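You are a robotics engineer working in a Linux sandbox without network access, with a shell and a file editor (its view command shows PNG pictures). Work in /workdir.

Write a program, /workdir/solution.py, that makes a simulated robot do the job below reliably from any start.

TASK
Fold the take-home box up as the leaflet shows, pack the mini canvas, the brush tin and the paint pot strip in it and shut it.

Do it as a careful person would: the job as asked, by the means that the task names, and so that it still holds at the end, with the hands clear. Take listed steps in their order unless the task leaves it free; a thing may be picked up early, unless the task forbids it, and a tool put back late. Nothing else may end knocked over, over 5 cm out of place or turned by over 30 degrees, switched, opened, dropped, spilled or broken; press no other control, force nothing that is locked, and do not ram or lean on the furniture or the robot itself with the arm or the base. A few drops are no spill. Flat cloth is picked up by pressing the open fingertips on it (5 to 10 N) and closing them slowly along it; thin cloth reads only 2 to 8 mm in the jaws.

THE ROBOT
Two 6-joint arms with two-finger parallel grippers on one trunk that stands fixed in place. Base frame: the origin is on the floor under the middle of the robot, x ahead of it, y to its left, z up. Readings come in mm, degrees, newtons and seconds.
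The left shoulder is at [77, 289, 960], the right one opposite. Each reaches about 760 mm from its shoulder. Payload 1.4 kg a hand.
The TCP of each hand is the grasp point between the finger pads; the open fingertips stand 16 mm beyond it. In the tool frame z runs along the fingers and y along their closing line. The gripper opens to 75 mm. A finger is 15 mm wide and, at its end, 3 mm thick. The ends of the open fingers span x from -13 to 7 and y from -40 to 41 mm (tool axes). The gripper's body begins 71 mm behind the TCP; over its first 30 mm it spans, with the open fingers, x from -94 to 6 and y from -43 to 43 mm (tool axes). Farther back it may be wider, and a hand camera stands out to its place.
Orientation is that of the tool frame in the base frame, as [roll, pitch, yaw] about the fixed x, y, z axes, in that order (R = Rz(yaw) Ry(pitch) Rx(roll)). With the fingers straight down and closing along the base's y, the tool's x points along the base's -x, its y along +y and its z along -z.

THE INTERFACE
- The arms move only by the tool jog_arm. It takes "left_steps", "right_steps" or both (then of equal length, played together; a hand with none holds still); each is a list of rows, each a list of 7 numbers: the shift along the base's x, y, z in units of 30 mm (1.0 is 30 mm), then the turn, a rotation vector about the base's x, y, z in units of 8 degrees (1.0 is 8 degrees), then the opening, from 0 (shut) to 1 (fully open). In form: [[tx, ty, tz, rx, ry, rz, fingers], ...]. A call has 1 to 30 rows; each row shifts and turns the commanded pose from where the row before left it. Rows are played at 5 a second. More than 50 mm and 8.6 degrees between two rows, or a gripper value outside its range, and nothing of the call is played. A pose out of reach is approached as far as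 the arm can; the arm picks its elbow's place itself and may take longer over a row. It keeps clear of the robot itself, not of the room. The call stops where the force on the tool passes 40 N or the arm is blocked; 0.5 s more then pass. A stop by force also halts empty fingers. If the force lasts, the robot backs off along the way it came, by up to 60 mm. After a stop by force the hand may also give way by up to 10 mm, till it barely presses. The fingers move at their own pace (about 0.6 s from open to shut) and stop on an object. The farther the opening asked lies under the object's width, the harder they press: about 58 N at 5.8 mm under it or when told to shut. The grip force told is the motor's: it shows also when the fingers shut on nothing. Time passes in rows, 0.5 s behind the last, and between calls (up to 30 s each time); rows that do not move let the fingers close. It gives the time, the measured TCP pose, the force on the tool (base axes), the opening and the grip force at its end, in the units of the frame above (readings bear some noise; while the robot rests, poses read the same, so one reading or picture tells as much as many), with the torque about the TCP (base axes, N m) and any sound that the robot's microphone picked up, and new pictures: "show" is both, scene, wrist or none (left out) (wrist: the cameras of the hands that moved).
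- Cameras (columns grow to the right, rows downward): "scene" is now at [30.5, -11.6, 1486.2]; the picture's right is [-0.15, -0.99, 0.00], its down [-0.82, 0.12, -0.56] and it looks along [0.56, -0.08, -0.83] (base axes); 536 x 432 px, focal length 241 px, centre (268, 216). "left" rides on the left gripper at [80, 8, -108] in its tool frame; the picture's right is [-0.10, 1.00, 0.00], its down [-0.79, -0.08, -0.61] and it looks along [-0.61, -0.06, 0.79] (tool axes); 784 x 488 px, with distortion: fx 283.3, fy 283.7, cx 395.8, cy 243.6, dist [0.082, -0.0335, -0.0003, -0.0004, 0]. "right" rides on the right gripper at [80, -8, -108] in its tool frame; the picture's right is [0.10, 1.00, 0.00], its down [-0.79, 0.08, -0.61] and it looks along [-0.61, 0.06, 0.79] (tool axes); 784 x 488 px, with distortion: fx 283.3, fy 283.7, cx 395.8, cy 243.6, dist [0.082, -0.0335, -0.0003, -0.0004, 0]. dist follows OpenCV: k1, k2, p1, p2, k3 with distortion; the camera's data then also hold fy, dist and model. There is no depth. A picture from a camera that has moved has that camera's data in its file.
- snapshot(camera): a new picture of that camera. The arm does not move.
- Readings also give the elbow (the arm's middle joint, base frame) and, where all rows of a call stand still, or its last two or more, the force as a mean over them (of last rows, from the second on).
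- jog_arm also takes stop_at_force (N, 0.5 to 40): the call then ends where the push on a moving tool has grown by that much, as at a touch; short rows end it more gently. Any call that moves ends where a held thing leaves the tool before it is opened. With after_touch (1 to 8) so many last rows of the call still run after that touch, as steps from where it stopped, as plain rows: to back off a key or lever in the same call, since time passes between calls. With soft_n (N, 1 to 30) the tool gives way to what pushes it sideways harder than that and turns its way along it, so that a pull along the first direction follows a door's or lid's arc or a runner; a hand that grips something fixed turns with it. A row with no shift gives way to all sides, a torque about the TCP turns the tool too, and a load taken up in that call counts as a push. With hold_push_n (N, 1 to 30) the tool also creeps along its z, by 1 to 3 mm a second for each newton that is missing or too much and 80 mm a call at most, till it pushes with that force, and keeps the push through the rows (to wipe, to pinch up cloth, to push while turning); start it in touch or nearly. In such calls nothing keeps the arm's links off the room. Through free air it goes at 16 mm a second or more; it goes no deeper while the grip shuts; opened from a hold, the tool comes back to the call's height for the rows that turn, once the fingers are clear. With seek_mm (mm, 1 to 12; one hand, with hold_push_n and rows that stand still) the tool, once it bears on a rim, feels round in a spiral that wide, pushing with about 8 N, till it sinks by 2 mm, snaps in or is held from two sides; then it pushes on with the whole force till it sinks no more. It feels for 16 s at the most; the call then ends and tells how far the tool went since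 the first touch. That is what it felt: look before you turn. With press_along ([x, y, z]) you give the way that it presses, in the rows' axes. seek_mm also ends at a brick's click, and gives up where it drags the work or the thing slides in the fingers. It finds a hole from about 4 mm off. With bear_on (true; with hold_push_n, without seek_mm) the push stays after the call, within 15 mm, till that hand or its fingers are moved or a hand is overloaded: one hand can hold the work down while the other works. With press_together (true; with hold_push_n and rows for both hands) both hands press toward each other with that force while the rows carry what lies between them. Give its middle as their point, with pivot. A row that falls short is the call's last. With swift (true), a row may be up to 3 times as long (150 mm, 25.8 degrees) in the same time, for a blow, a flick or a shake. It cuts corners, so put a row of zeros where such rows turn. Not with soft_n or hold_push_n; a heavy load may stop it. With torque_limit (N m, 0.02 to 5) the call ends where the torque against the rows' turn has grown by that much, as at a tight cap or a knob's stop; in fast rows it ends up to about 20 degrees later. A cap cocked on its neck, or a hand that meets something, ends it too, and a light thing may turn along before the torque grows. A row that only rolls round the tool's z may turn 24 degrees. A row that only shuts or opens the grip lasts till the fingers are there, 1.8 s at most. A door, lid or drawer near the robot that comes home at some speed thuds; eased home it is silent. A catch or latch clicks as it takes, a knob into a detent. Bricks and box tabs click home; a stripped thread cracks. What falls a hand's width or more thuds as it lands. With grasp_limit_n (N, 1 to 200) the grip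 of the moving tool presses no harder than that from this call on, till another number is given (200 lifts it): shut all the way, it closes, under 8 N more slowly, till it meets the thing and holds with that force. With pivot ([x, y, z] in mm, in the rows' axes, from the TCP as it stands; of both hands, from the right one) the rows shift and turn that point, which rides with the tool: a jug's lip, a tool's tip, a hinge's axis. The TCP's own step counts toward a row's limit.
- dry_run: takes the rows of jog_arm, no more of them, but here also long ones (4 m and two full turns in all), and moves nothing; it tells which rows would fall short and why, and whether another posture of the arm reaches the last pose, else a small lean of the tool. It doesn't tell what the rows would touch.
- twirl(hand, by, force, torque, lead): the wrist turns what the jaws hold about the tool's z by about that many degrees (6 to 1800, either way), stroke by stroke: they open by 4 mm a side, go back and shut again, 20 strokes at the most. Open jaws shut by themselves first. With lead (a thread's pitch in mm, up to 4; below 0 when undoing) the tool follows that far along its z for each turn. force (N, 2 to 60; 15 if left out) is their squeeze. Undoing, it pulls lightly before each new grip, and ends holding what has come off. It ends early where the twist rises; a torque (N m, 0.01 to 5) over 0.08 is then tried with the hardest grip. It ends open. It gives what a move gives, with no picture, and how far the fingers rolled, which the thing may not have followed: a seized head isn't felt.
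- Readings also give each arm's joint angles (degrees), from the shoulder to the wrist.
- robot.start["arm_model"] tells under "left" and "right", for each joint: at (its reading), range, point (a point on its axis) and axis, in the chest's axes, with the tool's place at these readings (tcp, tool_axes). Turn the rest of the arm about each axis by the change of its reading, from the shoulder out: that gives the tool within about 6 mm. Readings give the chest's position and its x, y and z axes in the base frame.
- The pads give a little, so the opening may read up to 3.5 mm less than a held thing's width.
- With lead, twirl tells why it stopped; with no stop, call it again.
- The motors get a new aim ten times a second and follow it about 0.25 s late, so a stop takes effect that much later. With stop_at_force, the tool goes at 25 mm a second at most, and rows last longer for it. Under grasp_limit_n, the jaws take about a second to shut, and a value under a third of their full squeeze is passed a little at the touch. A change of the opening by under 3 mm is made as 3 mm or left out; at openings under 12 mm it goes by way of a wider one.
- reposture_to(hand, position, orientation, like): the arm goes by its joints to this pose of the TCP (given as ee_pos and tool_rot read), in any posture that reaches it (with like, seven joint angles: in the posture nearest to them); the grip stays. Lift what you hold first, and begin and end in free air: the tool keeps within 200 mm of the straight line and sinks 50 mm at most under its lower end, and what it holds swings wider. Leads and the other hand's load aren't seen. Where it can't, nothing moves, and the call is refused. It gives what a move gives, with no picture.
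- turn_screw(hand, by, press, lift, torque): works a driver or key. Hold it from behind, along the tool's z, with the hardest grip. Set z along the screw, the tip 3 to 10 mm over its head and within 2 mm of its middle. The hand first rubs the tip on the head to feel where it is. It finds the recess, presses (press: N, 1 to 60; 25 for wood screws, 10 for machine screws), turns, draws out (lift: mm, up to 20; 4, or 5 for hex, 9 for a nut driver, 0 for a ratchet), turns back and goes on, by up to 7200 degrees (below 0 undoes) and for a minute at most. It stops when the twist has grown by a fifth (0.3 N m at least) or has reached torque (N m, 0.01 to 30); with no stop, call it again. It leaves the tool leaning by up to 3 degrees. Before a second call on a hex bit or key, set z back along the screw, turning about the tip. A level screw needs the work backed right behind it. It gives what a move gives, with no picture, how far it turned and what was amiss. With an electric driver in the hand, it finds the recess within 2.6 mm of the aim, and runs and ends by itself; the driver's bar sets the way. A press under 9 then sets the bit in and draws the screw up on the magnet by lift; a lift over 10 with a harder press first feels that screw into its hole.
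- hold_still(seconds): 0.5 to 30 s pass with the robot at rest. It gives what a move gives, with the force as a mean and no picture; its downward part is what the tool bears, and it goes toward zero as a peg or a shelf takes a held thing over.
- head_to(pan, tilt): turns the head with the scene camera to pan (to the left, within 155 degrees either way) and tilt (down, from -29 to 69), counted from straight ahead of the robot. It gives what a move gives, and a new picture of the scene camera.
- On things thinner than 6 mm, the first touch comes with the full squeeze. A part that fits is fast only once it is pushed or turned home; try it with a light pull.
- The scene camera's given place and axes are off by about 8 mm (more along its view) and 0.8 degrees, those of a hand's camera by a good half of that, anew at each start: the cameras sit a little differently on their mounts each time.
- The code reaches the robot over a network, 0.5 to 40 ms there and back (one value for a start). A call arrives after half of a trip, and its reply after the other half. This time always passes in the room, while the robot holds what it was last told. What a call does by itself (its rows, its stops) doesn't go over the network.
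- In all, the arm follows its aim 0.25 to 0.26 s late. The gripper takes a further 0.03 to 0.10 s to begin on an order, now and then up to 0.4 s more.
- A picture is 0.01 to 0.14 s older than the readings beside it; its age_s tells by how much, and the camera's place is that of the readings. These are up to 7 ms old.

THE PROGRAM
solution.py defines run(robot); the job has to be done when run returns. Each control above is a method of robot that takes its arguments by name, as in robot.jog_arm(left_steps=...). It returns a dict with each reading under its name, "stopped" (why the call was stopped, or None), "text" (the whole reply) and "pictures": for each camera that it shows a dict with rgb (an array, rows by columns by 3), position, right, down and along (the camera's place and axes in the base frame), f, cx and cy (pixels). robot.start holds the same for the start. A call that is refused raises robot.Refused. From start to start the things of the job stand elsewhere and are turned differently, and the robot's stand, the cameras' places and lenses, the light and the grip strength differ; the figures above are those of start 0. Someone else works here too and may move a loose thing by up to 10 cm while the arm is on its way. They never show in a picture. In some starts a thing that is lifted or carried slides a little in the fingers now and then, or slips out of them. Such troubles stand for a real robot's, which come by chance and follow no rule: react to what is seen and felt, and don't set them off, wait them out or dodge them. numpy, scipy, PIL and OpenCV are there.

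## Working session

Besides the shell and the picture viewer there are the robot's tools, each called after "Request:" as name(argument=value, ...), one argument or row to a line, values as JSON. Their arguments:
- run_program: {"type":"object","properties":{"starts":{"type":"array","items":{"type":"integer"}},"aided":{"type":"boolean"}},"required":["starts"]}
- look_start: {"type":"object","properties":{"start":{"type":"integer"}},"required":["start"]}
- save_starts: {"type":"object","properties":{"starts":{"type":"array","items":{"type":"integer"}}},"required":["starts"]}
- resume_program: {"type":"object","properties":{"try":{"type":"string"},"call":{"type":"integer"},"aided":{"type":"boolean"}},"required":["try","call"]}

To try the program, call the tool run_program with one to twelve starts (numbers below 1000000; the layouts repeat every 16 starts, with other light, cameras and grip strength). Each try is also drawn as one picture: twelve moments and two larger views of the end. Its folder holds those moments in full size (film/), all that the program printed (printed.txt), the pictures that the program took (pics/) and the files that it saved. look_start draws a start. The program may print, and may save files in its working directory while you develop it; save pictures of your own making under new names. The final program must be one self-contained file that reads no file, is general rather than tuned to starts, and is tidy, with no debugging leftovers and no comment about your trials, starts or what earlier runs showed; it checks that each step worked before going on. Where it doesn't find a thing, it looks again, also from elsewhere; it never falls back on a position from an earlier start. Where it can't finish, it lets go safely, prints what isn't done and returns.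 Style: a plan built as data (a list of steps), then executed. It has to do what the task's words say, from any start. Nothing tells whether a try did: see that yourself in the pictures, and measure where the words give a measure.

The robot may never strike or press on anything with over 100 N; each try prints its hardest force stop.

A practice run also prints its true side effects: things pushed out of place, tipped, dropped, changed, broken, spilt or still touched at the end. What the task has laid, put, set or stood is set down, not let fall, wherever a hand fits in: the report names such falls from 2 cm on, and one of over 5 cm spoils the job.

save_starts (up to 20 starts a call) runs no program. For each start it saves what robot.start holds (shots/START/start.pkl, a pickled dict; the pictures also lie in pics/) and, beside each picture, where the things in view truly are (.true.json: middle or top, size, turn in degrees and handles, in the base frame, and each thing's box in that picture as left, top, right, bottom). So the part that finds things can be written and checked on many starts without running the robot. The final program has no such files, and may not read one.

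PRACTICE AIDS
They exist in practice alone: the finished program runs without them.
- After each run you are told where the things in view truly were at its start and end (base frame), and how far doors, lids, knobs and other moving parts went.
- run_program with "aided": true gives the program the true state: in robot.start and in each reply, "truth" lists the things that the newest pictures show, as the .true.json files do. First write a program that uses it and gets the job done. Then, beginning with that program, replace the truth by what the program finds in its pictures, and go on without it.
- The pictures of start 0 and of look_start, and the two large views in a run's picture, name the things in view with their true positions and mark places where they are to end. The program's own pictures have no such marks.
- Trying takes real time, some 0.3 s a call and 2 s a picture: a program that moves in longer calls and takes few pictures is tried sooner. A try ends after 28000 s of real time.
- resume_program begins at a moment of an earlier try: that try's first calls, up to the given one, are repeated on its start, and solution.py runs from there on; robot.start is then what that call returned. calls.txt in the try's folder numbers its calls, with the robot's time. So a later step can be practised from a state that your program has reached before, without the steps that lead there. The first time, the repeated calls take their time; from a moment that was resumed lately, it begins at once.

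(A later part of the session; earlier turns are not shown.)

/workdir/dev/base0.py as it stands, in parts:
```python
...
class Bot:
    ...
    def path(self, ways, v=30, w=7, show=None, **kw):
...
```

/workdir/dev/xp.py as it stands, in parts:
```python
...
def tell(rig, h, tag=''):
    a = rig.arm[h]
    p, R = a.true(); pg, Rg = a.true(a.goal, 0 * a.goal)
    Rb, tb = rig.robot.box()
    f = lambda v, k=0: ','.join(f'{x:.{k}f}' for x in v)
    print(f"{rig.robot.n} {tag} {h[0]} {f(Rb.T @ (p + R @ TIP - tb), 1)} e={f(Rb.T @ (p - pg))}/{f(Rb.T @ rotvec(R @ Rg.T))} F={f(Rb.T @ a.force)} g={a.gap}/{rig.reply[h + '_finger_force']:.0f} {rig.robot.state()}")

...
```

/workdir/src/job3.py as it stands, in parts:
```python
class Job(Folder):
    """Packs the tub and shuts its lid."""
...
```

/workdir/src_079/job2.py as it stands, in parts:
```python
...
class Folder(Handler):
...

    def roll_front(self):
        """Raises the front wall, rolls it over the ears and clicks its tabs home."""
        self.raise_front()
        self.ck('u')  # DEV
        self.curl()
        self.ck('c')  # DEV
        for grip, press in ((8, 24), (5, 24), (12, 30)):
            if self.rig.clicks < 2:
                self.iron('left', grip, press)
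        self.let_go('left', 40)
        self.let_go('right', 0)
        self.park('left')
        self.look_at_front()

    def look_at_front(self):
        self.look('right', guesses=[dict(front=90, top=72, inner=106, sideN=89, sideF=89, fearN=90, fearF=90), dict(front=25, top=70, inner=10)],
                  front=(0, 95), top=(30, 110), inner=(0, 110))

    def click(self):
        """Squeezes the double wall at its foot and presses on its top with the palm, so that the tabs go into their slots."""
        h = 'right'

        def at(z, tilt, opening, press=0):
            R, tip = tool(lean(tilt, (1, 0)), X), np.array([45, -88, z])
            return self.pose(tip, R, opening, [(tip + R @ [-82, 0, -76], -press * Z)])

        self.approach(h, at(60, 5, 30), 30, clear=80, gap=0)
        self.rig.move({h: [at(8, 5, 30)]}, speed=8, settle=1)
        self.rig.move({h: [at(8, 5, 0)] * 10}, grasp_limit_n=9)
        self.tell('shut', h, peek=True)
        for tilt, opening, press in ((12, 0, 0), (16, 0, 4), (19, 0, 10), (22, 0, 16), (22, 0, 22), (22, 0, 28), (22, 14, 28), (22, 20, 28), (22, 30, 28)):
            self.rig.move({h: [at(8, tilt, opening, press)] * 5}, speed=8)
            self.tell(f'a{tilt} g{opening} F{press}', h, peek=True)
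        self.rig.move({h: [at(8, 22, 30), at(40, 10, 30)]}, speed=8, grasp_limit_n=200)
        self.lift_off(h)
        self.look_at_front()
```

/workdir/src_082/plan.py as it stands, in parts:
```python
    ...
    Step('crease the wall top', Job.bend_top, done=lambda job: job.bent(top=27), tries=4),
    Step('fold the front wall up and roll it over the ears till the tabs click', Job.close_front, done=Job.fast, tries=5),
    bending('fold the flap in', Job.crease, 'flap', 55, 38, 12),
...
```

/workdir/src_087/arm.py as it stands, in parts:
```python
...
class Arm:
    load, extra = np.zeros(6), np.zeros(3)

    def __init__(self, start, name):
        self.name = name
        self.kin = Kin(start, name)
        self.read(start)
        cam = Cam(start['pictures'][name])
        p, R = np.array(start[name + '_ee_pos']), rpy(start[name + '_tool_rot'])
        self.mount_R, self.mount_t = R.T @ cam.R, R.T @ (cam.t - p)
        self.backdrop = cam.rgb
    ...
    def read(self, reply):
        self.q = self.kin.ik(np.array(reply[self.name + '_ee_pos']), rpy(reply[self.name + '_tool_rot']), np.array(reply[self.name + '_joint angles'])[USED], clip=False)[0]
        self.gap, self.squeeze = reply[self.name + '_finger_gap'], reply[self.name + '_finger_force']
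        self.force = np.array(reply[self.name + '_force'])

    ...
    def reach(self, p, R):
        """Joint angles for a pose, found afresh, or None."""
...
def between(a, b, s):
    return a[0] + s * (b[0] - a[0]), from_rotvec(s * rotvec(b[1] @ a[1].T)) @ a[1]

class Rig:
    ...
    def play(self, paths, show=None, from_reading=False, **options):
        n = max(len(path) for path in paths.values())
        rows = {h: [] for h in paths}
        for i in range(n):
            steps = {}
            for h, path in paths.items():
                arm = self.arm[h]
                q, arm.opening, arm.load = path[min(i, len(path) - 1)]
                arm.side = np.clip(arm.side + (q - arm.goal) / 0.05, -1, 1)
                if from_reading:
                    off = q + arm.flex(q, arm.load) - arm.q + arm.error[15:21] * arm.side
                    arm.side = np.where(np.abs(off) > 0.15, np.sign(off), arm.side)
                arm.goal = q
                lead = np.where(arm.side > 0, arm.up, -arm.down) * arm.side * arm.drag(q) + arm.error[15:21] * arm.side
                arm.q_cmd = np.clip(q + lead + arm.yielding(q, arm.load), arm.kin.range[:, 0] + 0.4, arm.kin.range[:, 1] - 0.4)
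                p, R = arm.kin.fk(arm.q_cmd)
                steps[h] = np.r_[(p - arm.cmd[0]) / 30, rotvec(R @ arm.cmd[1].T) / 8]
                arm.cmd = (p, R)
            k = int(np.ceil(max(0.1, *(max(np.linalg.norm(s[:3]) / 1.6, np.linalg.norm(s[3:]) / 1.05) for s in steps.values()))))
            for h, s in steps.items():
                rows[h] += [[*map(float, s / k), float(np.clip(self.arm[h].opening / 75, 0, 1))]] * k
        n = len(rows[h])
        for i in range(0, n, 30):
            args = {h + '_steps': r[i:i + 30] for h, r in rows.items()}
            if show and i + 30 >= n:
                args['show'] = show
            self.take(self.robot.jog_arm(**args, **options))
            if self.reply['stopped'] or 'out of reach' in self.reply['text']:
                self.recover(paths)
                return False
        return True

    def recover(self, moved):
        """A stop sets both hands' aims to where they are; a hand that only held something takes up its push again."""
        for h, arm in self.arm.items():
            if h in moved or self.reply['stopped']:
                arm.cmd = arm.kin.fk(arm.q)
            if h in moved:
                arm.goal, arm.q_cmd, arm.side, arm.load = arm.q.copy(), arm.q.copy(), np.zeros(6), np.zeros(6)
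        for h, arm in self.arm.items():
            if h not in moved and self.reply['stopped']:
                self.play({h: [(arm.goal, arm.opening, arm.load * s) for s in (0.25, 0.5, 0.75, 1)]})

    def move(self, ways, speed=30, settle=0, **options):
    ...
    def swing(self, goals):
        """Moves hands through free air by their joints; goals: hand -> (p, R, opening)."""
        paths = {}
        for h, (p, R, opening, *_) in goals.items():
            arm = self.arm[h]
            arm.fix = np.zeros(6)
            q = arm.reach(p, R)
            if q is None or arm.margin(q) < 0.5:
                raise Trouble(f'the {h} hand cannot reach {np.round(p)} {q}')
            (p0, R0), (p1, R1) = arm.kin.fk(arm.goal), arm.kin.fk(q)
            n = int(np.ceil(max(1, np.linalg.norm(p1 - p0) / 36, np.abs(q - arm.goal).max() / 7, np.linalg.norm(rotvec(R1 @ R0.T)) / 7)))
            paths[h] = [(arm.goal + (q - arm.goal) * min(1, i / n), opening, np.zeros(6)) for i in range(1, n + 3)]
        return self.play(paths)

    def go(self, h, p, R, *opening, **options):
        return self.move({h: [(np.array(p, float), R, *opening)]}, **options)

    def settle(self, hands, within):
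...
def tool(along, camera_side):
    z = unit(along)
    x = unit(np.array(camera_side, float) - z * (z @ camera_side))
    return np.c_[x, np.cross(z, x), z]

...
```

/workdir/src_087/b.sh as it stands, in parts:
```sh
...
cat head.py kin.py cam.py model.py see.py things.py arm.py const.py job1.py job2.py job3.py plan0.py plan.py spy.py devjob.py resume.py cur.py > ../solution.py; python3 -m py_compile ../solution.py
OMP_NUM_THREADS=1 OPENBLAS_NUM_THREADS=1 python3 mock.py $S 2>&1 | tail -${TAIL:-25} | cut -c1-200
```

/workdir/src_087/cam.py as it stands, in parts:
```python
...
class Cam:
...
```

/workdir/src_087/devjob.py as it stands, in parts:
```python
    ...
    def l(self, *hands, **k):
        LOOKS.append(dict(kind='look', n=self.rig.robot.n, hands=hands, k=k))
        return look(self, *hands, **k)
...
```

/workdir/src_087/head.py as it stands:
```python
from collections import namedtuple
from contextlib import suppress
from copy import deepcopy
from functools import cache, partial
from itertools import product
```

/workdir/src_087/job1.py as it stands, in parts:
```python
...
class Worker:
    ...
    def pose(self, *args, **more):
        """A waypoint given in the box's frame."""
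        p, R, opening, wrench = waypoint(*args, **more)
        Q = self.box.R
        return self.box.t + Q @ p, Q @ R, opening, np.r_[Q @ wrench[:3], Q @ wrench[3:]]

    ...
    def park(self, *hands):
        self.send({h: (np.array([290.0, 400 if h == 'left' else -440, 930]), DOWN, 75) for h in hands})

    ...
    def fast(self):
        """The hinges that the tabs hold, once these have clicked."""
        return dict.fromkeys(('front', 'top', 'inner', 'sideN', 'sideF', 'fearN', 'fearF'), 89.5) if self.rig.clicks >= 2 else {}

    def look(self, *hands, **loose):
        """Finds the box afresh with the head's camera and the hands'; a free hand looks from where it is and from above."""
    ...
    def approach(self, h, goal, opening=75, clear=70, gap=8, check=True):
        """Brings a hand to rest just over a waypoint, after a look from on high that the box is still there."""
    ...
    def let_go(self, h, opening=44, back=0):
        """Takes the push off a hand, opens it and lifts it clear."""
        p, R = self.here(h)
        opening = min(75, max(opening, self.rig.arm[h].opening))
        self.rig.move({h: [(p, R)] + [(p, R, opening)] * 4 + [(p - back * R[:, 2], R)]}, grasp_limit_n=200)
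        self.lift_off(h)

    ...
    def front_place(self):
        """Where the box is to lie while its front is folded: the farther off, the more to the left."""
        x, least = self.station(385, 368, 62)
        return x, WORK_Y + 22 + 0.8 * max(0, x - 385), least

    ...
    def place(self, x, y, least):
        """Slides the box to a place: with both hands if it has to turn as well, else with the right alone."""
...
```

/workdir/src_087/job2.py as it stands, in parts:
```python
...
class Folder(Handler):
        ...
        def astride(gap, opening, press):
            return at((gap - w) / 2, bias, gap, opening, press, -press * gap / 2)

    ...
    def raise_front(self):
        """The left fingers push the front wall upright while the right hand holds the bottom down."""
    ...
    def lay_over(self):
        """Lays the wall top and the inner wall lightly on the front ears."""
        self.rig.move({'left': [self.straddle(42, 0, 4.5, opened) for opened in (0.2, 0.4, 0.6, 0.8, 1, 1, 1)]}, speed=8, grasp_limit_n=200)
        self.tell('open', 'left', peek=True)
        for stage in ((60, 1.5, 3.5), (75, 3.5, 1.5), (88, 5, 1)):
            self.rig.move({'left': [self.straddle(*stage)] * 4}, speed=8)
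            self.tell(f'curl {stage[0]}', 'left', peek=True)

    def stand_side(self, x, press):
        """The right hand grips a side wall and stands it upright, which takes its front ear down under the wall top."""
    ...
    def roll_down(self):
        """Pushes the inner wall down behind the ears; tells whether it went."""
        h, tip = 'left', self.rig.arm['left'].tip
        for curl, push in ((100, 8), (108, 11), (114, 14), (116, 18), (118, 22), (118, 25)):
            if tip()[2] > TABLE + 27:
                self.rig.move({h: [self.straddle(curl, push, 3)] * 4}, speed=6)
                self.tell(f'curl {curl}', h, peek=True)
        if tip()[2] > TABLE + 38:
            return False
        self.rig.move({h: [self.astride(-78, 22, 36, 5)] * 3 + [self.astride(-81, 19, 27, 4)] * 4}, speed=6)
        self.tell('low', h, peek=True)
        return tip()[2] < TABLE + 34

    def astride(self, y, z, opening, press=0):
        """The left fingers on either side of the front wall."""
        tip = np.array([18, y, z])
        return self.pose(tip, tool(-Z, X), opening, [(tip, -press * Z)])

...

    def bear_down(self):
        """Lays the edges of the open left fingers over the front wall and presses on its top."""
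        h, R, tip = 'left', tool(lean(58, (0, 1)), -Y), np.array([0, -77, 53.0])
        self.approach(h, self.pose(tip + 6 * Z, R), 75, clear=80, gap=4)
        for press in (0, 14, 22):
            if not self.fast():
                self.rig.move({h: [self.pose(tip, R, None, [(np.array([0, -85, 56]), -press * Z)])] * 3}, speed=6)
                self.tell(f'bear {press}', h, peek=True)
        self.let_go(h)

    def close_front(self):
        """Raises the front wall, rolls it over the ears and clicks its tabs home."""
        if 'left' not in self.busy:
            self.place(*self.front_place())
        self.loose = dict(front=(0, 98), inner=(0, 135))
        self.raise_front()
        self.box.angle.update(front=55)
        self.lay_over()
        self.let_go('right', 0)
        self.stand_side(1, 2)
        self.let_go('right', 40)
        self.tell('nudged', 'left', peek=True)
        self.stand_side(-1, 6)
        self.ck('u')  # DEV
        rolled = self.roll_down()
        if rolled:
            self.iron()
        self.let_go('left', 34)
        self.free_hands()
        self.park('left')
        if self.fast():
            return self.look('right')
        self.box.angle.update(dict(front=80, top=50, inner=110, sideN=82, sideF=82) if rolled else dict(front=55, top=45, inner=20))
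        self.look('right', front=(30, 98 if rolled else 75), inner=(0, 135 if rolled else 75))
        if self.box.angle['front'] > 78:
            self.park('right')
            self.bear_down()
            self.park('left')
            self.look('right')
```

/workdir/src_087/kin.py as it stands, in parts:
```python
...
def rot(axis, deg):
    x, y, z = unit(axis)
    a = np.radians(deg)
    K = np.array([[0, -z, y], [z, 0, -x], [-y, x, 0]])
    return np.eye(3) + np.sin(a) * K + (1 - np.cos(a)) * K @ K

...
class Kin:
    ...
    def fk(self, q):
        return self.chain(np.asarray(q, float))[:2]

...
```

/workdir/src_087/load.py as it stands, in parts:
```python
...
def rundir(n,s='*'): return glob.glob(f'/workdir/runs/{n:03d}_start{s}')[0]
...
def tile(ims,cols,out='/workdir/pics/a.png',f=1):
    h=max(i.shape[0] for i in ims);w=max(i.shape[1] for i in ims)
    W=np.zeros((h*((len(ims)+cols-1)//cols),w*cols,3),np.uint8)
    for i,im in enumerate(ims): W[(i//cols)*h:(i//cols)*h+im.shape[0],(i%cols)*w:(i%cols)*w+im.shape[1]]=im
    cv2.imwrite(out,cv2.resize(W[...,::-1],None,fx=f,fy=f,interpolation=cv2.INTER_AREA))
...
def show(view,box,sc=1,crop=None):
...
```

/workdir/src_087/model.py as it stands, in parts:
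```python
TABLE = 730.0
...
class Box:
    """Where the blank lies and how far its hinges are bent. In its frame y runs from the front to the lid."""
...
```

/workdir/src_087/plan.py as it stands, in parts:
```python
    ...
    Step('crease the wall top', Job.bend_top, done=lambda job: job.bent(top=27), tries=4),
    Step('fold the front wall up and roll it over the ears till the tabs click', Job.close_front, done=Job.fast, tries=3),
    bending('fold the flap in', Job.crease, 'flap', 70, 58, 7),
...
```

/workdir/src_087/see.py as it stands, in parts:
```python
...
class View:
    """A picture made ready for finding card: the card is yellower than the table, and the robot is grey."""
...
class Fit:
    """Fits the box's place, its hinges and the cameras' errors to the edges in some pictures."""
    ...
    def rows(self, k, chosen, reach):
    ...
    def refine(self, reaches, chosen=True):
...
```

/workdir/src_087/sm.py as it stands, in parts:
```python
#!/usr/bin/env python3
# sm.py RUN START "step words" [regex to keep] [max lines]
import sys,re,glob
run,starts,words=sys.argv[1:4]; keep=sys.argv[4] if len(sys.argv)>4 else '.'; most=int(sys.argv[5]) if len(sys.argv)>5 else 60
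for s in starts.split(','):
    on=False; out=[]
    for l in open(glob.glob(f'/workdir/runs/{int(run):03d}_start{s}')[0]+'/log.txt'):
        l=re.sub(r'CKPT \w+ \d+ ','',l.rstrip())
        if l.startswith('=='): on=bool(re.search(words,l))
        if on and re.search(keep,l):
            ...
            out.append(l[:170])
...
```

```bash
cd /workdir; cp -r src src_090; cd src; python3 - <<'E'
import re
def sub(f,a,b,n=1):
    s=open(f).read(); assert s.count(a)==n,(f,a,s.count(a)); open(f,'w').write(s.replace(a,b))

# --- aims after a row that fell short
sub('arm.py',"    load, extra = np.zeros(6), np.zeros(3)\n","    load, extra, astray = np.zeros(6), np.zeros(3), False\n")
sub('arm.py',"        rows = {h: [] for h in paths}\n","        rows, aims = {h: [] for h in paths}, {h: [self.arm[h].cmd] for h in paths}\n")
sub('arm.py',"""float(np.clip(self.arm[h].opening / 75, 0, 1))]] * k
""","""float(np.clip(self.arm[h].opening / 75, 0, 1))]] * k
                aims[h] += [between(aims[h][-1], self.arm[h].cmd, (j + 1) / k) for j in range(k)]
""")
sub('arm.py',"""            if self.reply['stopped'] or 'out of reach' in self.reply['text']:
                self.recover(paths)
                return False
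        return True
""","""            short = re.search(r'(\\w+) hand out of reach.*?row (\\d+).*?short by ([\\d.]+) mm', self.reply['text'])
            if short and not self.reply['stopped']:
                for h, aim in aims.items():
                    before, after = aim[i + int(short[2]) - 1:][:2]
                    missing = float(short[3]) * (h == short[1]) / (np.linalg.norm(after[0] - before[0]) + 1e-6)
                    self.arm[h].cmd, self.arm[h].astray = between(before, after, max(0, 1 - missing)), True
            if short or self.reply['stopped']:
                self.recover(paths)
                return False
        return True
""")
sub('arm.py',"""            if h in moved or self.reply['stopped']:
                arm.cmd = arm.kin.fk(arm.q)
""","""            if self.reply['stopped']:
                arm.cmd, arm.astray = arm.kin.fk(arm.q), False
""")
sub('arm.py',"""for i in range(1, n + 3)]
        return self.play(paths)
""","""for i in range(1, n + 3)]
        if self.play(paths):
            for arm in (self.arm[h] for h in goals if self.arm[h].astray):
                aim = arm.kin.fk(arm.q + arm.q_cmd - arm.goal - arm.error[15:21] * arm.side)
                arm.cmd, arm.astray = aim if np.linalg.norm(aim[0] - arm.cmd[0]) > 6 else arm.cmd, False
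""")
sub('head.py',"from collections import namedtuple\n","import re\nfrom collections import namedtuple\n")

# --- the front wall
s=open('job2.py').read()
a=s.index("    def astride(self, y, z"); b=s.index("    def bear_down(self)")
s=s[:a]+'''    def astride(self, y, z, opening, press=0, tilt=0, rock=0):
        """The left fingers on either side of the front wall."""
        tip = np.array([18, y, z])
        return self.pose(tip, rot(X, tilt) @ rot(Y, rock) @ tool(-Z, X), opening, [(tip, -press * Z)])

    def iron(self):
        """Squeezes the double wall till its tabs stand over their slots, then strokes it downward to drive them in."""
        h, arm, at = 'left', self.rig.arm['left'], self.astride

        def rocking(z, opening, press, tilt):
            return [at(-88, z, opening, press, tilt, rock) for rock in (5, -5, 5, -5, 0) for _ in range(2)]

        for _ in range(3):
            for y, gap in ((-83, 22), (-85, 17), (-86, 12), (-87, 0)):
                if gap < arm.gap:
                    self.rig.move({h: [at(y, 14, gap, 3)] * 4}, speed=6, grasp_limit_n=200)
            self.tell('shut', h, peek=True)
            for tilt in (6, 0, 6, 0):
                if arm.gap > 10.5:
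                    self.rig.move({h: rocking(13, 0, 8, tilt)}, speed=10)
                    self.tell(f'rocked {tilt}', h, peek=True)
            if not self.fast():
                self.rig.move({h: rocking(12, 0, 19, -2)}, speed=10)
                self.tell('hard', h, peek=True)
            if not self.fast():
                self.rig.move({h: rocking(10, arm.gap, 19, -1)}, speed=10)
                self.tell('ironed', h, peek=True)
            self.rig.move({h: [at(-88, min(arm.tip()[2] - TABLE, 16), None)] * 3}, speed=6)
            if self.fast():
                return
            self.rig.move({h: [at(-87, 12, arm.gap + 5)] * 3 + [at(-87, 16, None)] * 2}, speed=6)
            self.tell('again', h, peek=True)

'''+s[b:]
a=s.index("    def close_front(self)")
s=s[:a]+'''    def roll_front(self):
        """Raises the front wall and rolls it over the ears; tells whether the left fingers then stand astride it."""
        if 'left' not in self.busy:
            self.place(*self.front_place())
        self.raise_front()
        self.box.angle.update(front=55)
        self.lay_over()
        self.let_go('right', 0)
        self.stand_side(1, 2)
        self.let_go('right', 40)
        self.tell('nudged', 'left', peek=True)
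        self.stand_side(-1, 6)
        self.ck('u')  # DEV
        rolled = self.roll_down()
        self.let_go('right', 40)
        self.park('right')
        self.tell('alone', 'left', peek=True)
        return rolled

    def bestride(self):
        """Brings the left fingers down astride a front wall that is rolled over already."""
        self.park('right')
        self.approach('left', self.astride(-84, 66, 36), 36, clear=80, gap=0)
        self.rig.move({'left': [self.astride(-84, 15, 36, 2)]}, speed=8)
        self.tell('astride', 'left', peek=True)
        return self.rig.arm['left'].tip()[2] < TABLE + 34

    def close_front(self):
        """Folds the front wall over the ears and clicks its tabs home."""
        self.loose = dict(front=(0, 98), inner=(0, 135))
        rolled = self.bestride() if self.box.angle['front'] > 78 else self.roll_front()
        if rolled:
            self.iron()
        self.let_go('left', 34)
        self.park('left')
        if self.fast():
            return self.look('right')
        self.box.angle.update(dict(front=80, top=50, inner=110, sideN=82, sideF=82) if rolled else dict(front=55, top=45, inner=20))
        self.look('right', front=(30, 98), inner=(0, 135))
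        if self.box.angle['front'] > 78 and not self.fast():
            self.park('right')
            self.bear_down()
            self.park('left')
            self.look('right', **({} if self.fast() else dict(front=(30, 98), inner=(0, 135))))
'''
s=s.replace("[self.astride(-78, 22, 36, 5)] * 3 + [self.astride(-81, 19, 27, 4)] * 4","[self.astride(-78, 20, 36, 5)] * 3 + [self.astride(-80, 16, 27, 6, -3)] * 5")
open('job2.py','w').write(s)
sub('plan.py',"Job.close_front, done=Job.fast, tries=3)","Job.close_front, done=Job.fast, tries=5)")
E
python3 sm.py 90 49,50,62 "fold the (far|near) side" "stroke|TROUBLE|glance|poor|==" 60 | cut -c1-160
```

```text
--- 49
== fold the far side up t=175
117 stroke sideF from -0: 56 55 -1 score -1
== fold the near side up t=238
176 stroke sideN from 0: 44 0 1 score 4
199 glance off=1.1,0.7,0.3 bearF:11/-0
199 TROUBLE the box is not where it was
206 stroke sideN from 27: 40 0 1 score 7
220 glance off=0.8,0.3,0.4
220 TROUBLE the box is not where it was
244 stroke sideN from 33: 44 0 1 score 5
246 poor aim [37|27%] r 0.2,-0.1,-0.2,-0.6,-0.6,1.4
260 glance off=1.8,1.0,0.0 sideF:70/74
260 TROUBLE the box is not where it was
267 stroke sideN from 44: 44 0 1 score 4
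269 poor aim [101|50%] r -0.7,-0.3,-0.3,-1.5,0.9,-0.2
283 glance off=0.9,0.6,0.5 bearF:5/-0
283 TROUBLE the box is not where it was
307 stroke sideN from 41: 44 0 1 score 4
309 poor aim [56|43%] r -0.6,-0.1,0.1,-0.7,0.5,-0.1
326 glance off=0.8,0.8,0.2  sideN=75
--- 50
== fold the far side up t=200
142 stroke sideF from -1: 56 55 -1 score -1
== fold the near side up t=310
203 stroke sideN from 0: 35 0 1 score 8
205 poor aim [33|24%] r -0.6,-0.7,0.1,-2.1,1.5,0.8
227 glance off=4.7,2.3,0.2 sideF:67/71
227 TROUBLE the box is not where it was
234 stroke sideN from 29: 35 0 1 score 8
248 glance off=3.3,1.8,0.1 sideF:67/71
248 TROUBLE the box is not where it was
255 stroke sideN from 37: 35 0 1 score 7
257 poor aim [7|5%] r -0.0,0.1,-0.1,-0.4,-0.0,0.1
270 glance off=3.8,1.1,0.6
270 TROUBLE the box is not where it was
277 stroke sideN from 33: 35 0 1 score 7
279 poor aim [7|5%] r -0.0,0.0,-0.0,-0.2,-0.1,0.1
297 glance off=3.0,1.0,0.4  sideN=67
310 glance off=3.4,1.7,0.5
310 TROUBLE the box is not where it was
--- 62
== fold the far side up t=266
163 stroke sideF from -0: 56 0 -1 score -7
211 stroke sideF from 21: 56 0 -1 score -3
== fold the near side up t=378
248 stroke sideN from 0: 40 0 1 score 6
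269 glance off=1.6,0.8,0.5 sideF:67/71 sideN=31
278 glance off=2.6,0.3,0.4  sideN=31
286 glance off=2.5,0.1,0.4  sideN=38
295 glance off=1.6,0.1,0.5  sideN=45
302 stroke sideN from 42: 35 0 1 score 10
319 glance off=0.4,0.4,0.5  sideN=77
```

```bash
cd /workdir/runs; grep -E "glance|poor aim" 090_start49/log.txt 090_start50/log.txt | cut -c1-150; cd /workdir/src; cat lk.py; python3 - <<'E'
import sys; sys.path.insert(0,'/workdir/src')
from load import *
ims=[]
for s,ns in ((50,(205,226,257)),(49,(198,246,282))):
    LK=pickle.load(open(rundir(90,s)+'/looks.pkl','rb'))
    for n in ns:
        e=[l for l in LK if l['kind']=='view' and l['n']==n and l['name']=='right']
        if not e: print('none',s,n,[(l['n'],l.get('name')) for l in LK if abs(l['n']-n)<3]); continue
        e=e[0]; cam=Cam.__new__(Cam); vars(cam).update(e['cam']); box=Box(*e['prior']['place'],{**e['prior']['angle'],**e['truth']})
        v=View(cam,box.t,tuple(e['doubt'])); ims.append(show(v,box))
tile(ims,3,'/tmp/m.png',0.66)
E
```

```text
090_start49/log.txt:110 poor aim [20|45%] r 0.0,-0.2,0.4,-0.6,-0.1,1.3 
090_start49/log.txt:199 glance [25,171|38,93%] off=1.1,0.7,0.3 bearF:11/-0 
090_start49/log.txt:220 glance [8,175|12,92%] off=0.8,0.3,0.4  
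090_start49/log.txt:246 poor aim [37|27%] r 0.2,-0.1,-0.2,-0.6,-0.6,1.4 
090_start49/log.txt:260 glance [31,181|27,88%] off=1.8,1.0,0.0 sideF:70/74 
090_start49/log.txt:269 poor aim [101|50%] r -0.7,-0.3,-0.3,-1.5,0.9,-0.2 
090_start49/log.txt:283 glance [22,186|22,91%] off=0.9,0.6,0.5 bearF:5/-0 
090_start49/log.txt:309 poor aim [56|43%] r -0.6,-0.1,0.1,-0.7,0.5,-0.1 
090_start49/log.txt:326 glance [82,162|91,85%] off=0.8,0.8,0.2  sideN=75
090_start49/log.txt:861 glance [62,346|68,78%] off=0.9,0.1,-0.2 top:90/81 inner:90/98 wingF:95/99 wingN=39
090_start49/log.txt:874 glance [84,297|78,75%] off=-0.2,-1.4,-0.5 top:90/81 inner:90/98 wingN:90/81 wingF:94/99 wingN=81
090_start50/log.txt:205 poor aim [33|24%] r -0.6,-0.7,0.1,-2.1,1.5,0.8 
090_start50/log.txt:227 glance [1,177|1,95%] off=4.7,2.3,0.2 sideF:67/71 
090_start50/log.txt:248 glance [0,180|0,98%] off=3.3,1.8,0.1 sideF:67/71 
090_start50/log.txt:257 poor aim [7|5%] r -0.0,0.1,-0.1,-0.4,-0.0,0.1 
090_start50/log.txt:270 glance [11,183|13,96%] off=3.8,1.1,0.6  
090_start50/log.txt:279 poor aim [7|5%] r -0.0,0.0,-0.0,-0.2,-0.1,0.1 
090_start50/log.txt:297 glance [109,165|95,93%] off=3.0,1.0,0.4  sideN=67
090_start50/log.txt:310 glance [21,158|19,85%] off=3.4,1.7,0.5  
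090_start50/log.txt:341 poor aim [39|22%] r 0.1,-0.1,0.1,0.5,0.8,0.2 
090_start50/log.txt:447 poor aim [117|43%] l 0.1,0.4,0.1,4.6,-0.1,-1.5 
090_start50/log.txt:627 poor aim [158|55%] l 0.3,0.2,0.6,0.9,0.4,0.4 
exec(open('head.py').read()); exec(open('load.py').read())
for f in ('const','job1'): exec(compile(open(f+'.py').read(),f+'.py','exec'))
def mkview(r):
    cam=Cam.__new__(Cam); vars(cam).update(deepcopy(r['cam']))
    return View(cam,np.r_[r['prior']['place'][:2],TABLE],tuple(r['doubt']))
def cases(run,s):
    L=pickle.load(open(rundir(run,s)+'/looks.pkl','rb')); out=[]
    for i,r in enumerate(L):
        if r['kind']=='look':
            vs=L[i+1:i+2+len(r['hands'])]
            nxt=next((v for v in L[i+2+len(r['hands']):i+4+len(r['hands'])] if v['kind']=='view' and v['name']!='scene'),None)
            if nxt is not None and (max(abs(nxt['truth'][k]-vs[-1]['truth'][k]) for k in vs[-1]['truth'])>2 or np.abs(np.array(nxt['tbox']['centre'])-vs[-1]['tbox']['centre']).max()>1): nxt=None
            out.append(dict(id=(run,s,vs[-1]['n']),views=vs,next=nxt,k=r['k'],prior=vs[0]['prior'],truth=vs[-1]['truth'],tbox=vs[-1]['tbox'],offset=vs[-1]['offset']))
    return out
def worker(c):
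    w=Worker(type('R',(),dict(clicks=0))); w.box=Box(*c['prior']['place'],c['prior']['angle']); w.tell=lambda *a,**k: None
    return w
def errs(c,box,lim=6): return {k:(round(box.angle[k]),round(v)) for k,v in c['truth'].items() if abs(box.angle[k]-v)>lim}
```

View /tmp/m.png

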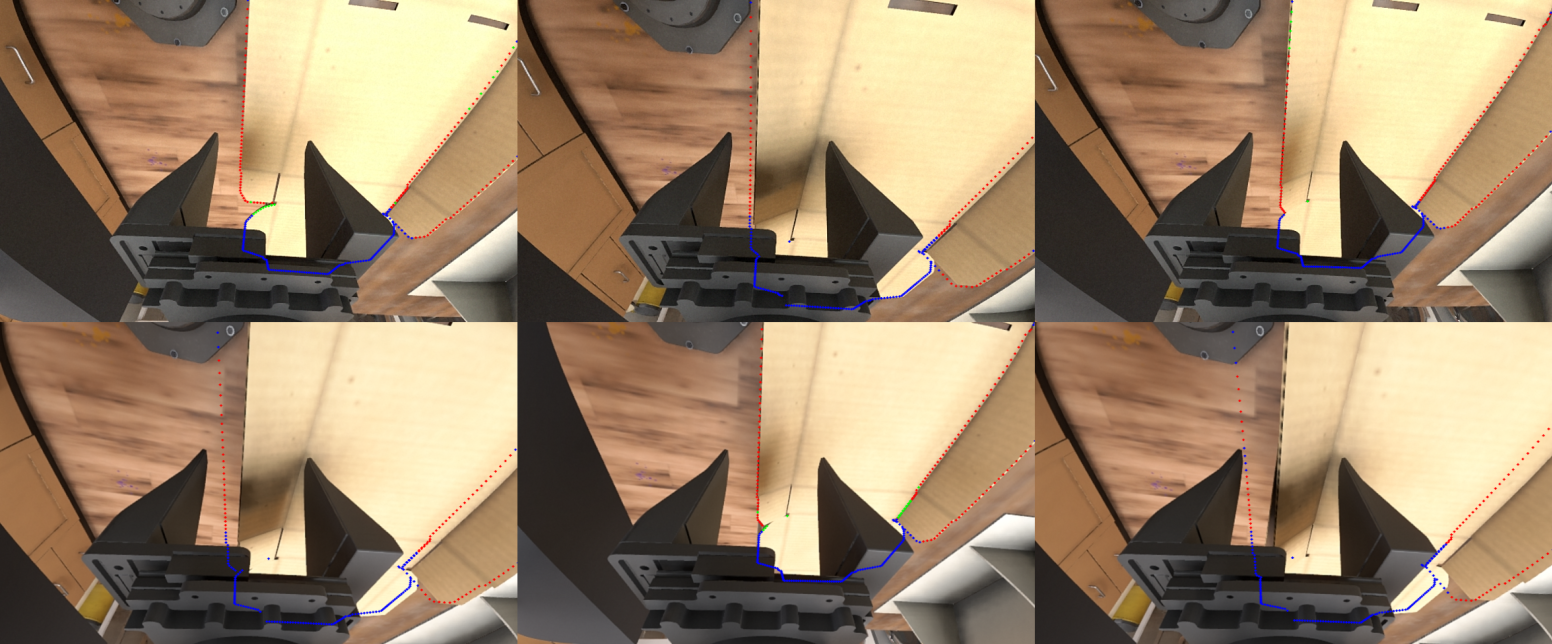

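```bash
cd /workdir/src; sed -n 1,135p see.py; python3 - <<'E'
import sys; sys.path.insert(0,'/workdir/src')
from load import *
ims=[]
for s,ns in ((50,(205,226,257)),(49,(198,246,282))):
    LK=pickle.load(open(rundir(90,s)+'/looks.pkl','rb'))
    for n in ns:
        e=[l for l in LK if l['kind']=='view' and l['n']==n and l['name']=='right'][0]
        cam=Cam.__new__(Cam); vars(cam).update(e['cam']); box=Box(*e['prior']['place'],{**e['prior']['angle'],**e['truth']})
        v=View(cam,box.t,tuple(e['doubt'])); ims.append(np.dstack([np.clip(v.card*255,0,255).astype(np.uint8)]*3))
        print([cam.rgb[y,x].tolist() for y,x in ((100,250),(100,500),(250,730))],[ (round(float(v.warmth[y,x]),2),round(float(v.red[y,x]),2),round(float(v.yellow[y,x]),2)) for y,x in ((100,250),(100,500),(250,730))])
tile(ims,3,'/tmp/m.png',0.5)
E
```

```text
GLARE = 0.3  # pixels by which a bright face spreads over its edge

def sample_edges(step=5.0):
    """Points along the panels' outlines: panel, place, outward normal, and whether they lie on the panel's hinge."""
    rows = []
    for k, (name, (parent, _, _, outline)) in enumerate(PANELS.items()):
        outline = np.array(outline, float)
        for a, b in zip(outline, np.roll(outline, -1, 0)):
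            length = np.linalg.norm(b - a)
            n, count = np.array([b[1] - a[1], a[0] - b[0]]) / length, int(length / step + 0.3)
            for s in (np.arange(count) + 0.5) / max(count, 1):
                p = a + s * (b - a)
                if not any(q[0] == name and inside(q[3], p + n) for q in PANELS.values()):
                    rows.append((k, *p, 0, *n, 0, parent is not None and inside(PANELS[parent][3], p + n)))
    rows = np.array(rows, float)
    return rows[:, 0].astype(int), rows[:, 1:4], rows[:, 4:7], rows[:, 7] > 0

EDGE_PANEL, EDGE_AT, EDGE_OUT, EDGE_FOLD = sample_edges()
PANEL_WALLS = [ConvexHull(p[3]).equations for p in PANELS.values()]

def on_panels(names):
    return np.isin(EDGE_PANEL, [list(PANELS).index(n) for n in names])

def lookup(image, uv):
    """The pixels nearest to these places; zero outside the picture."""
    u, v = np.rint(uv[..., 0]).astype(int), np.rint(uv[..., 1]).astype(int)
    ok = (u >= 0) & (v >= 0) & (u < image.shape[1]) & (v < image.shape[0])
    return image[v * ok, u * ok] * ok.reshape(ok.shape + (1,) * (image.ndim - 2))

def grown(mask, by):
    return cv2.dilate(mask.astype(np.float32), cv2.getStructuringElement(cv2.MORPH_ELLIPSE, (2 * by + 1,) * 2))

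def blurred(image, sigma):
    return cv2.GaussianBlur(image.astype(np.float32), (0, 0), sigma)

class View:
    """A picture made ready for finding card: the card is yellower than the table, and the robot is grey."""

    def __init__(self, cam, near, doubt):
        self.cam, self.doubt = cam, np.repeat(doubt, 3)
        self.pixel = np.linalg.norm(cam.t - near) / cam.f[0]
        self.fine = 1 if self.pixel > 2 else 2
        level = np.log(blurred(cam.rgb, 0.6 * self.fine) + 8)
        tint = level[..., :2] - level[..., 1:]
        grey = tint[(cam.mask > 0) & (np.abs(tint).sum(2) < 0.18) & (level[..., 1] < 5.45)]
        red, yellow = (tint - np.median(grey, 0) if len(grey) else tint).transpose(2, 0, 1)
        self.colour = np.dstack([np.sqrt(blurred(cam.rgb[..., 1], 0.5 * self.fine) + 8) / 5, 1.5 * red, 1.5 * yellow])
        self.red, self.yellow, self.warmth, hue = red, yellow, red + yellow, 0.6 * yellow - red
        around = cam.project(near + np.mgrid[-150:151:10, -300:301:10, 0:1].reshape(3, -1).T)
        hues = lookup(hue, around)[lookup(self.warmth * (cam.mask == 0), around) > 0.2]
        table = min(np.percentile(hues, 18), np.percentile(hues, 90) - 0.11) if len(hues) > 20 else -0.1
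        self.cold = (self.warmth < 0.13) | (cam.mask > 0)
        self.card = np.clip((hue - table - 0.04) / 0.05, 0, 1) * ~self.cold
        self.free = 1 - grown(self.cold, 2 * self.fine)
        self.free[:3] = self.free[-3:] = self.free[:, :3] = self.free[:, -3:] = 0
        gx, gy = (cv2.Sobel(self.colour, cv2.CV_32F, *d) * self.fine / 8 for d in ((1, 0), (0, 1)))
        xx, xy, yy = (gx * gx).sum(2), (gx * gy).sum(2), (gy * gy).sum(2)
        near_card = np.minimum(1, 1.3 * grown(blurred(self.card, 0.6 * self.fine), 2 * self.fine))
        self.grain = np.dstack([xx - yy, 2 * xy]) * (self.free * near_card / (xx + yy + 0.05 ** 2))[..., None]

    def edge_map(self, blur_mm):
        """For each pixel the direction of the card's edge there (as a doubled angle), and whether it is in plain view."""
        sigma = max(0.7, blur_mm / self.pixel)
        return np.dstack([blurred(self.grain, sigma) * max(1, sigma / self.fine), self.free])

    def edges(self, box, chosen=True, **angles):
        """The edge points that should show: their numbers, places, and the picture's direction across them."""
        eye = self.cam.t
        R, t = (np.array(a) for a in zip(*box.world_frames(**angles).values()))
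        bend = np.array([0] + [angles.get(n, box.angle[n]) for n in HINGES])
        i = np.nonzero(chosen & (~EDGE_FOLD | (bend[EDGE_PANEL] > 35)))[0]
        k = EDGE_PANEL[i]
        eyes = np.einsum('kji,kj->ki', R, eye - t)
        P = np.einsum('nij,nj->ni', R[k], EDGE_AT[i] + CARD * (eyes[k, 2:] > CARD / 2) * Z) + t[k]
        out = np.einsum('nij,nj->ni', R[k], EDGE_OUT[i])
        uv = self.cam.project(P)
        along = self.cam.project(P + np.cross(R[k, :, 2], out)) - uv
        across = along[:, ::-1] * [1, -1] / (np.linalg.norm(along, axis=1, keepdims=True) + 1e-9)
        rays = np.stack([P, P + 4 * out]) - eye
        far = np.linalg.norm(rays, axis=-1)
        first, what = np.full(far.shape, 1e9), np.full(far.shape, -1)
        for j, walls in enumerate(PANEL_WALLS):
            d = rays @ R[j]
            s = (CARD / 2 - eyes[j, 2]) / (d[..., 2] + 1e-9)
            hit = ((eyes[j, :2] + s[..., None] * d[..., :2]) @ walls[:, :2].T + walls[:, 2]).max(-1) < 1.5
            hit &= (k != j) & (s > 0) & (s * far < first)
            first[hit], what[hit] = (s * far)[hit], j
        upward = R[:, 2, 2] * np.sign(eyes[:, 2])
        alike = (what[1] >= 0) & (np.abs(upward[what[1]] - upward[k]) < 0.25) & (out[:, 2] < 0.6)
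        ok = (first[0] > far[0] - 7) & ~alike & ((P - eye) @ self.cam.R[:, 2] > 30) & (np.linalg.norm(along, axis=1) * self.pixel > 0.25)
        return i[ok], P[ok], across[ok]

    def support(self, edge_map, P, across):
        """How well the picture bears out edges at these points."""
        seen = lookup(edge_map, self.cam.project(P))
        agree = seen[..., 0] * (across[:, 0] ** 2 - across[:, 1] ** 2) + seen[..., 1] * 2 * across[:, 0] * across[:, 1]
        return ((np.clip(agree, 0, 0.7) - 0.2) * seen[..., 2]).sum(-1)

    def match(self, P, across, reach):
        """How many pixels across each point the nearest strong edge of card lies, and whether there is one."""
        uv = self.cam.project(P)
        steps = np.arange(-reach - 1, reach + 1.01, 0.5)
        line = (uv[:, None] + steps[:, None] * across[:, None]).astype(np.float32)
        grain = cv2.remap(self.grain, line[..., 0], line[..., 1], cv2.INTER_LINEAR)[:, 1:-1]
        colour = cv2.remap(self.colour, line[..., 0], line[..., 1], cv2.INTER_LINEAR)
        agree = grain[..., 0] * (across[:, :1] ** 2 - across[:, 1:] ** 2) + grain[..., 1] * 2 * across[:, :1] * across[:, 1:]
        rise = np.linalg.norm(colour[:, 2:] - colour[:, :-2], axis=2)
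        a, b, c = rise[:, :-2], rise[:, 1:-1], rise[:, 2:]
        score = np.where((b >= a) & (b >= c) & (agree[:, 1:-1] > 0.3), b / (1 + (steps[2:-2] / reach) ** 2), 0)
        n, j = np.arange(len(P)), score.argmax(1)
        between = 0.25 * (a - c)[n, j] / np.minimum((a - 2 * b + c)[n, j], -1e-6)
        between += GLARE * np.sign(colour[n, j + 4, 0] - colour[n, j, 0])
        return steps[2:-2][j] + between, score[n, j] > 0, lookup(self.free, uv) > 0

def search_place(box, views, chosen, span, turn):
    """Slides and turns the box to where its edges fit the pictures best."""
    step = 3.0 if span < 50 else 5.0
    shifts = np.mgrid[-span:span + 1:step, -span:span + 1:step, 0:1].reshape(3, -1).T
    turns = np.arange(-turn, turn + 0.1, step / 2)
    score = np.zeros((len(turns), len(shifts))) - (shifts ** 2).sum(1) / span ** 2
    for view in views:
        _, P, across = view.edges(box, chosen)
        every, edge_map = 1 + len(P) // 150, view.edge_map(step * 0.7)
        for row, a in zip(score, turns):
            row += view.support(edge_map, (P[::every] - box.t) @ rot(Z, a).T + box.t + shifts[:, None], across[::every])
    a, s = np.unravel_index(score.argmax(), score.shape)
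    return np.r_[shifts[s, :2], turns[a]]

def search_angles(box, views, ranges, step):
    """The angles of some hinges at which the panels that hang on them fit the pictures best."""
    first = next(iter(ranges))
    chosen = on_panels(carried(first)) & ~(on_panels([first]) & EDGE_FOLD) if len(ranges) == 1 else True
    maps = [view.edge_map(max(1.3, step / 2.5)) for view in views]

    def score(angles):
[[175, 127, 92], [255, 249, 190], [190, 153, 110]] [(0.55, 0.29, 0.25), (0.22, -0.0, 0.22), (0.48, 0.19, 0.29)]
[[152, 107, 76], [255, 232, 178], [249, 214, 165]] [(0.58, 0.31, 0.27), (0.29, 0.08, 0.21), (0.35, 0.13, 0.22)]
[[166, 122, 90], [255, 245, 186], [192, 159, 113]] [(0.52, 0.28, 0.24), (0.24, 0.02, 0.22), (0.44, 0.16, 0.28)]
[[159, 113, 84], [248, 223, 180], [241, 211, 166]] [(0.55, 0.29, 0.26), (0.26, 0.07, 0.19), (0.32, 0.1, 0.22)]
[[166, 122, 91], [255, 232, 185], [175, 139, 111]] [(0.52, 0.26, 0.26), (0.27, 0.06, 0.21), (0.38, 0.18, 0.2)]
[[164, 118, 88], [253, 229, 184], [236, 203, 160]] [(0.54, 0.28, 0.26), (0.26, 0.06, 0.2), (0.33, 0.11, 0.22)]
```

View /tmp/m.png

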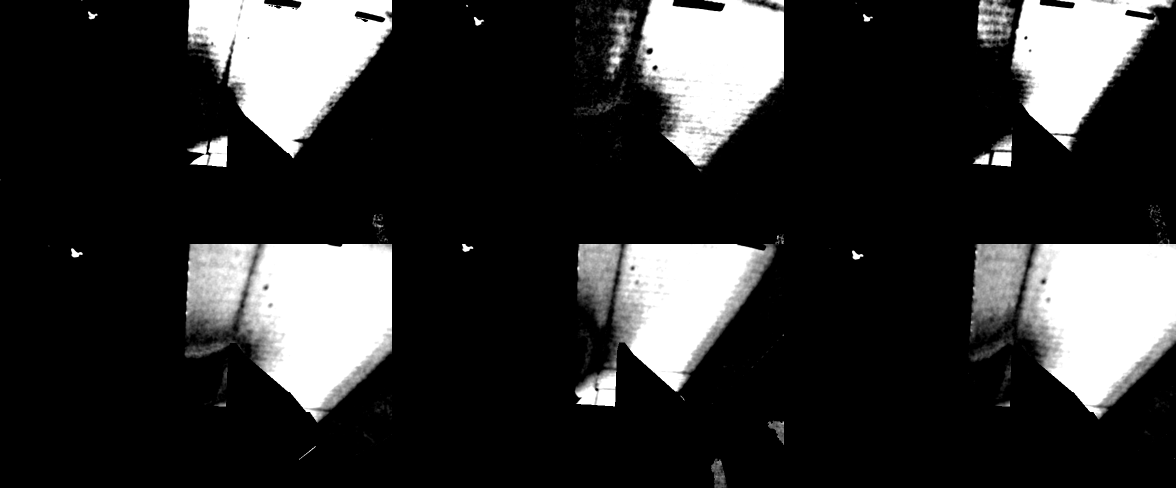

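```bash
cd /workdir/src; nproc; cat > /tmp/hue.py <<'E'
import sys,os; os.chdir('/workdir/src'); os.environ['OMP_NUM_THREADS']='1'
exec(open('lk.py').read())
src=open('see.py').read()
cls=src[src.index('class View:'):src.index('def search_place')]
def variant(cap):
    g=dict(globals()); exec(cls.replace("        self.cold =",f"        self.t0=table; table=min(table,{cap})\n        self.cold ="),g); return g['View']
V={c:variant(c) for c in (9,-0.07,-0.1)}
def job(s):
    L=pickle.load(open(rundir(90,s)+'/looks.pkl','rb')); rows=[]
    for r in L:
        if r['kind']!='view' or r['name']=='scene' or r['n']<60 or r['prior'] is None: continue
        cam=Cam.__new__(Cam); vars(cam).update(deepcopy(r['cam']))
        t=np.r_[r['prior']['place'][:2],TABLE]
        v=V[9](cam,t,tuple(r['doubt']))
        row=[r['n'],v.pixel,v.t0]
        if v.t0>-0.085:
            for c in V:
                cam=Cam.__new__(Cam); vars(cam).update(deepcopy(r['cam']))
                f=Fit(Box(*r['prior']['place'],{**r['prior']['angle'],**r['truth']}),[V[c](cam,t,(1.0,3.0))],(0.1,0.1,0.03)); f.refine((8,6,4,3,2))
                row+=[f.hits[0],100*f.share[0]]
        rows.append(row)
    t0=np.array([r[2] for r in rows]); px=np.array([r[1] for r in rows])
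    A=np.array([r for r in rows if len(r)>3])
    out=f'{s} n={len(rows)} t0 far {np.percentile(t0[px>1],[5,50,95]).round(2).tolist()} close {np.percentile(t0[px<=1],[5,50,95]).round(2).tolist()}'
    if len(A): out+=f'\n   n={len(A)} mean hits/share {A[:,3:].mean(0).round().tolist()} poor(<55) {(A[:,4::2]<55).sum(0)} worse {(A[:,6::2]<A[:,4:5]-4).sum(0)}'
    return out
from multiprocessing import Pool
with Pool(4) as p:
    for o in p.imap(job,(49,50,51,52,53,54,55,58,62)): print(o)
E
time OMP_NUM_THREADS=1 OPENBLAS_NUM_THREADS=1 python3 /tmp/hue.py
```

```text
2
49 n=152 t0 far [-0.09, -0.07, -0.05] close [-0.09, -0.06, -0.02]
   n=142 mean hits/share [238.0, 79.0, 247.0, 85.0, 257.0, 87.0] poor(<55) [15  5  5] worse [0 2]
50 n=80 t0 far [-0.09, -0.06, -0.05] close [-0.09, -0.06, -0.01]
   n=74 mean hits/share [195.0, 73.0, 216.0, 88.0, 218.0, 89.0] poor(<55) [14  1  1] worse [2 3]
51 n=92 t0 far [-0.09, -0.07, -0.06] close [-0.09, -0.07, -0.05]
   n=82 mean hits/share [227.0, 86.0, 227.0, 86.0, 231.0, 87.0] poor(<55) [3 3 2] worse [2 2]
52 n=93 t0 far [-0.1, -0.07, -0.05] close [-0.1, -0.07, -0.05]
   n=77 mean hits/share [261.0, 86.0, 263.0, 86.0, 271.0, 88.0] poor(<55) [0 0 0] worse [0 1]
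53 n=91 t0 far [-0.1, -0.08, -0.07] close [-0.1, -0.08, -0.07]
   n=51 mean hits/share [222.0, 85.0, 222.0, 85.0, 225.0, 86.0] poor(<55) [1 1 1] worse [0 0]
54 n=85 t0 far [-0.09, -0.08, -0.06] close [-0.09, -0.08, -0.06]
   n=64 mean hits/share [212.0, 84.0, 214.0, 85.0, 215.0, 85.0] poor(<55) [4 3 3] worse [0 1]
55 n=100 t0 far [-0.09, -0.08, -0.07] close [-0.13, -0.08, -0.06]
   n=73 mean hits/share [254.0, 88.0, 254.0, 88.0, 258.0, 89.0] poor(<55) [0 0 0] worse [0 1]
58 n=91 t0 far [-0.1, -0.07, -0.05] close [-0.09, -0.08, -0.04]
   n=79 mean hits/share [241.0, 83.0, 242.0, 83.0, 245.0, 84.0] poor(<55) [4 4 4] worse [1 0]
62 n=82 t0 far [-0.1, -0.09, -0.07] close [-0.1, -0.08, -0.06]
   n=40 mean hits/share [247.0, 88.0, 247.0, 88.0, 249.0, 89.0] poor(<55) [1 1 1] worse [0 0]
real	2m35.332s
user	4m38.470s
sys	0m4.065s
```

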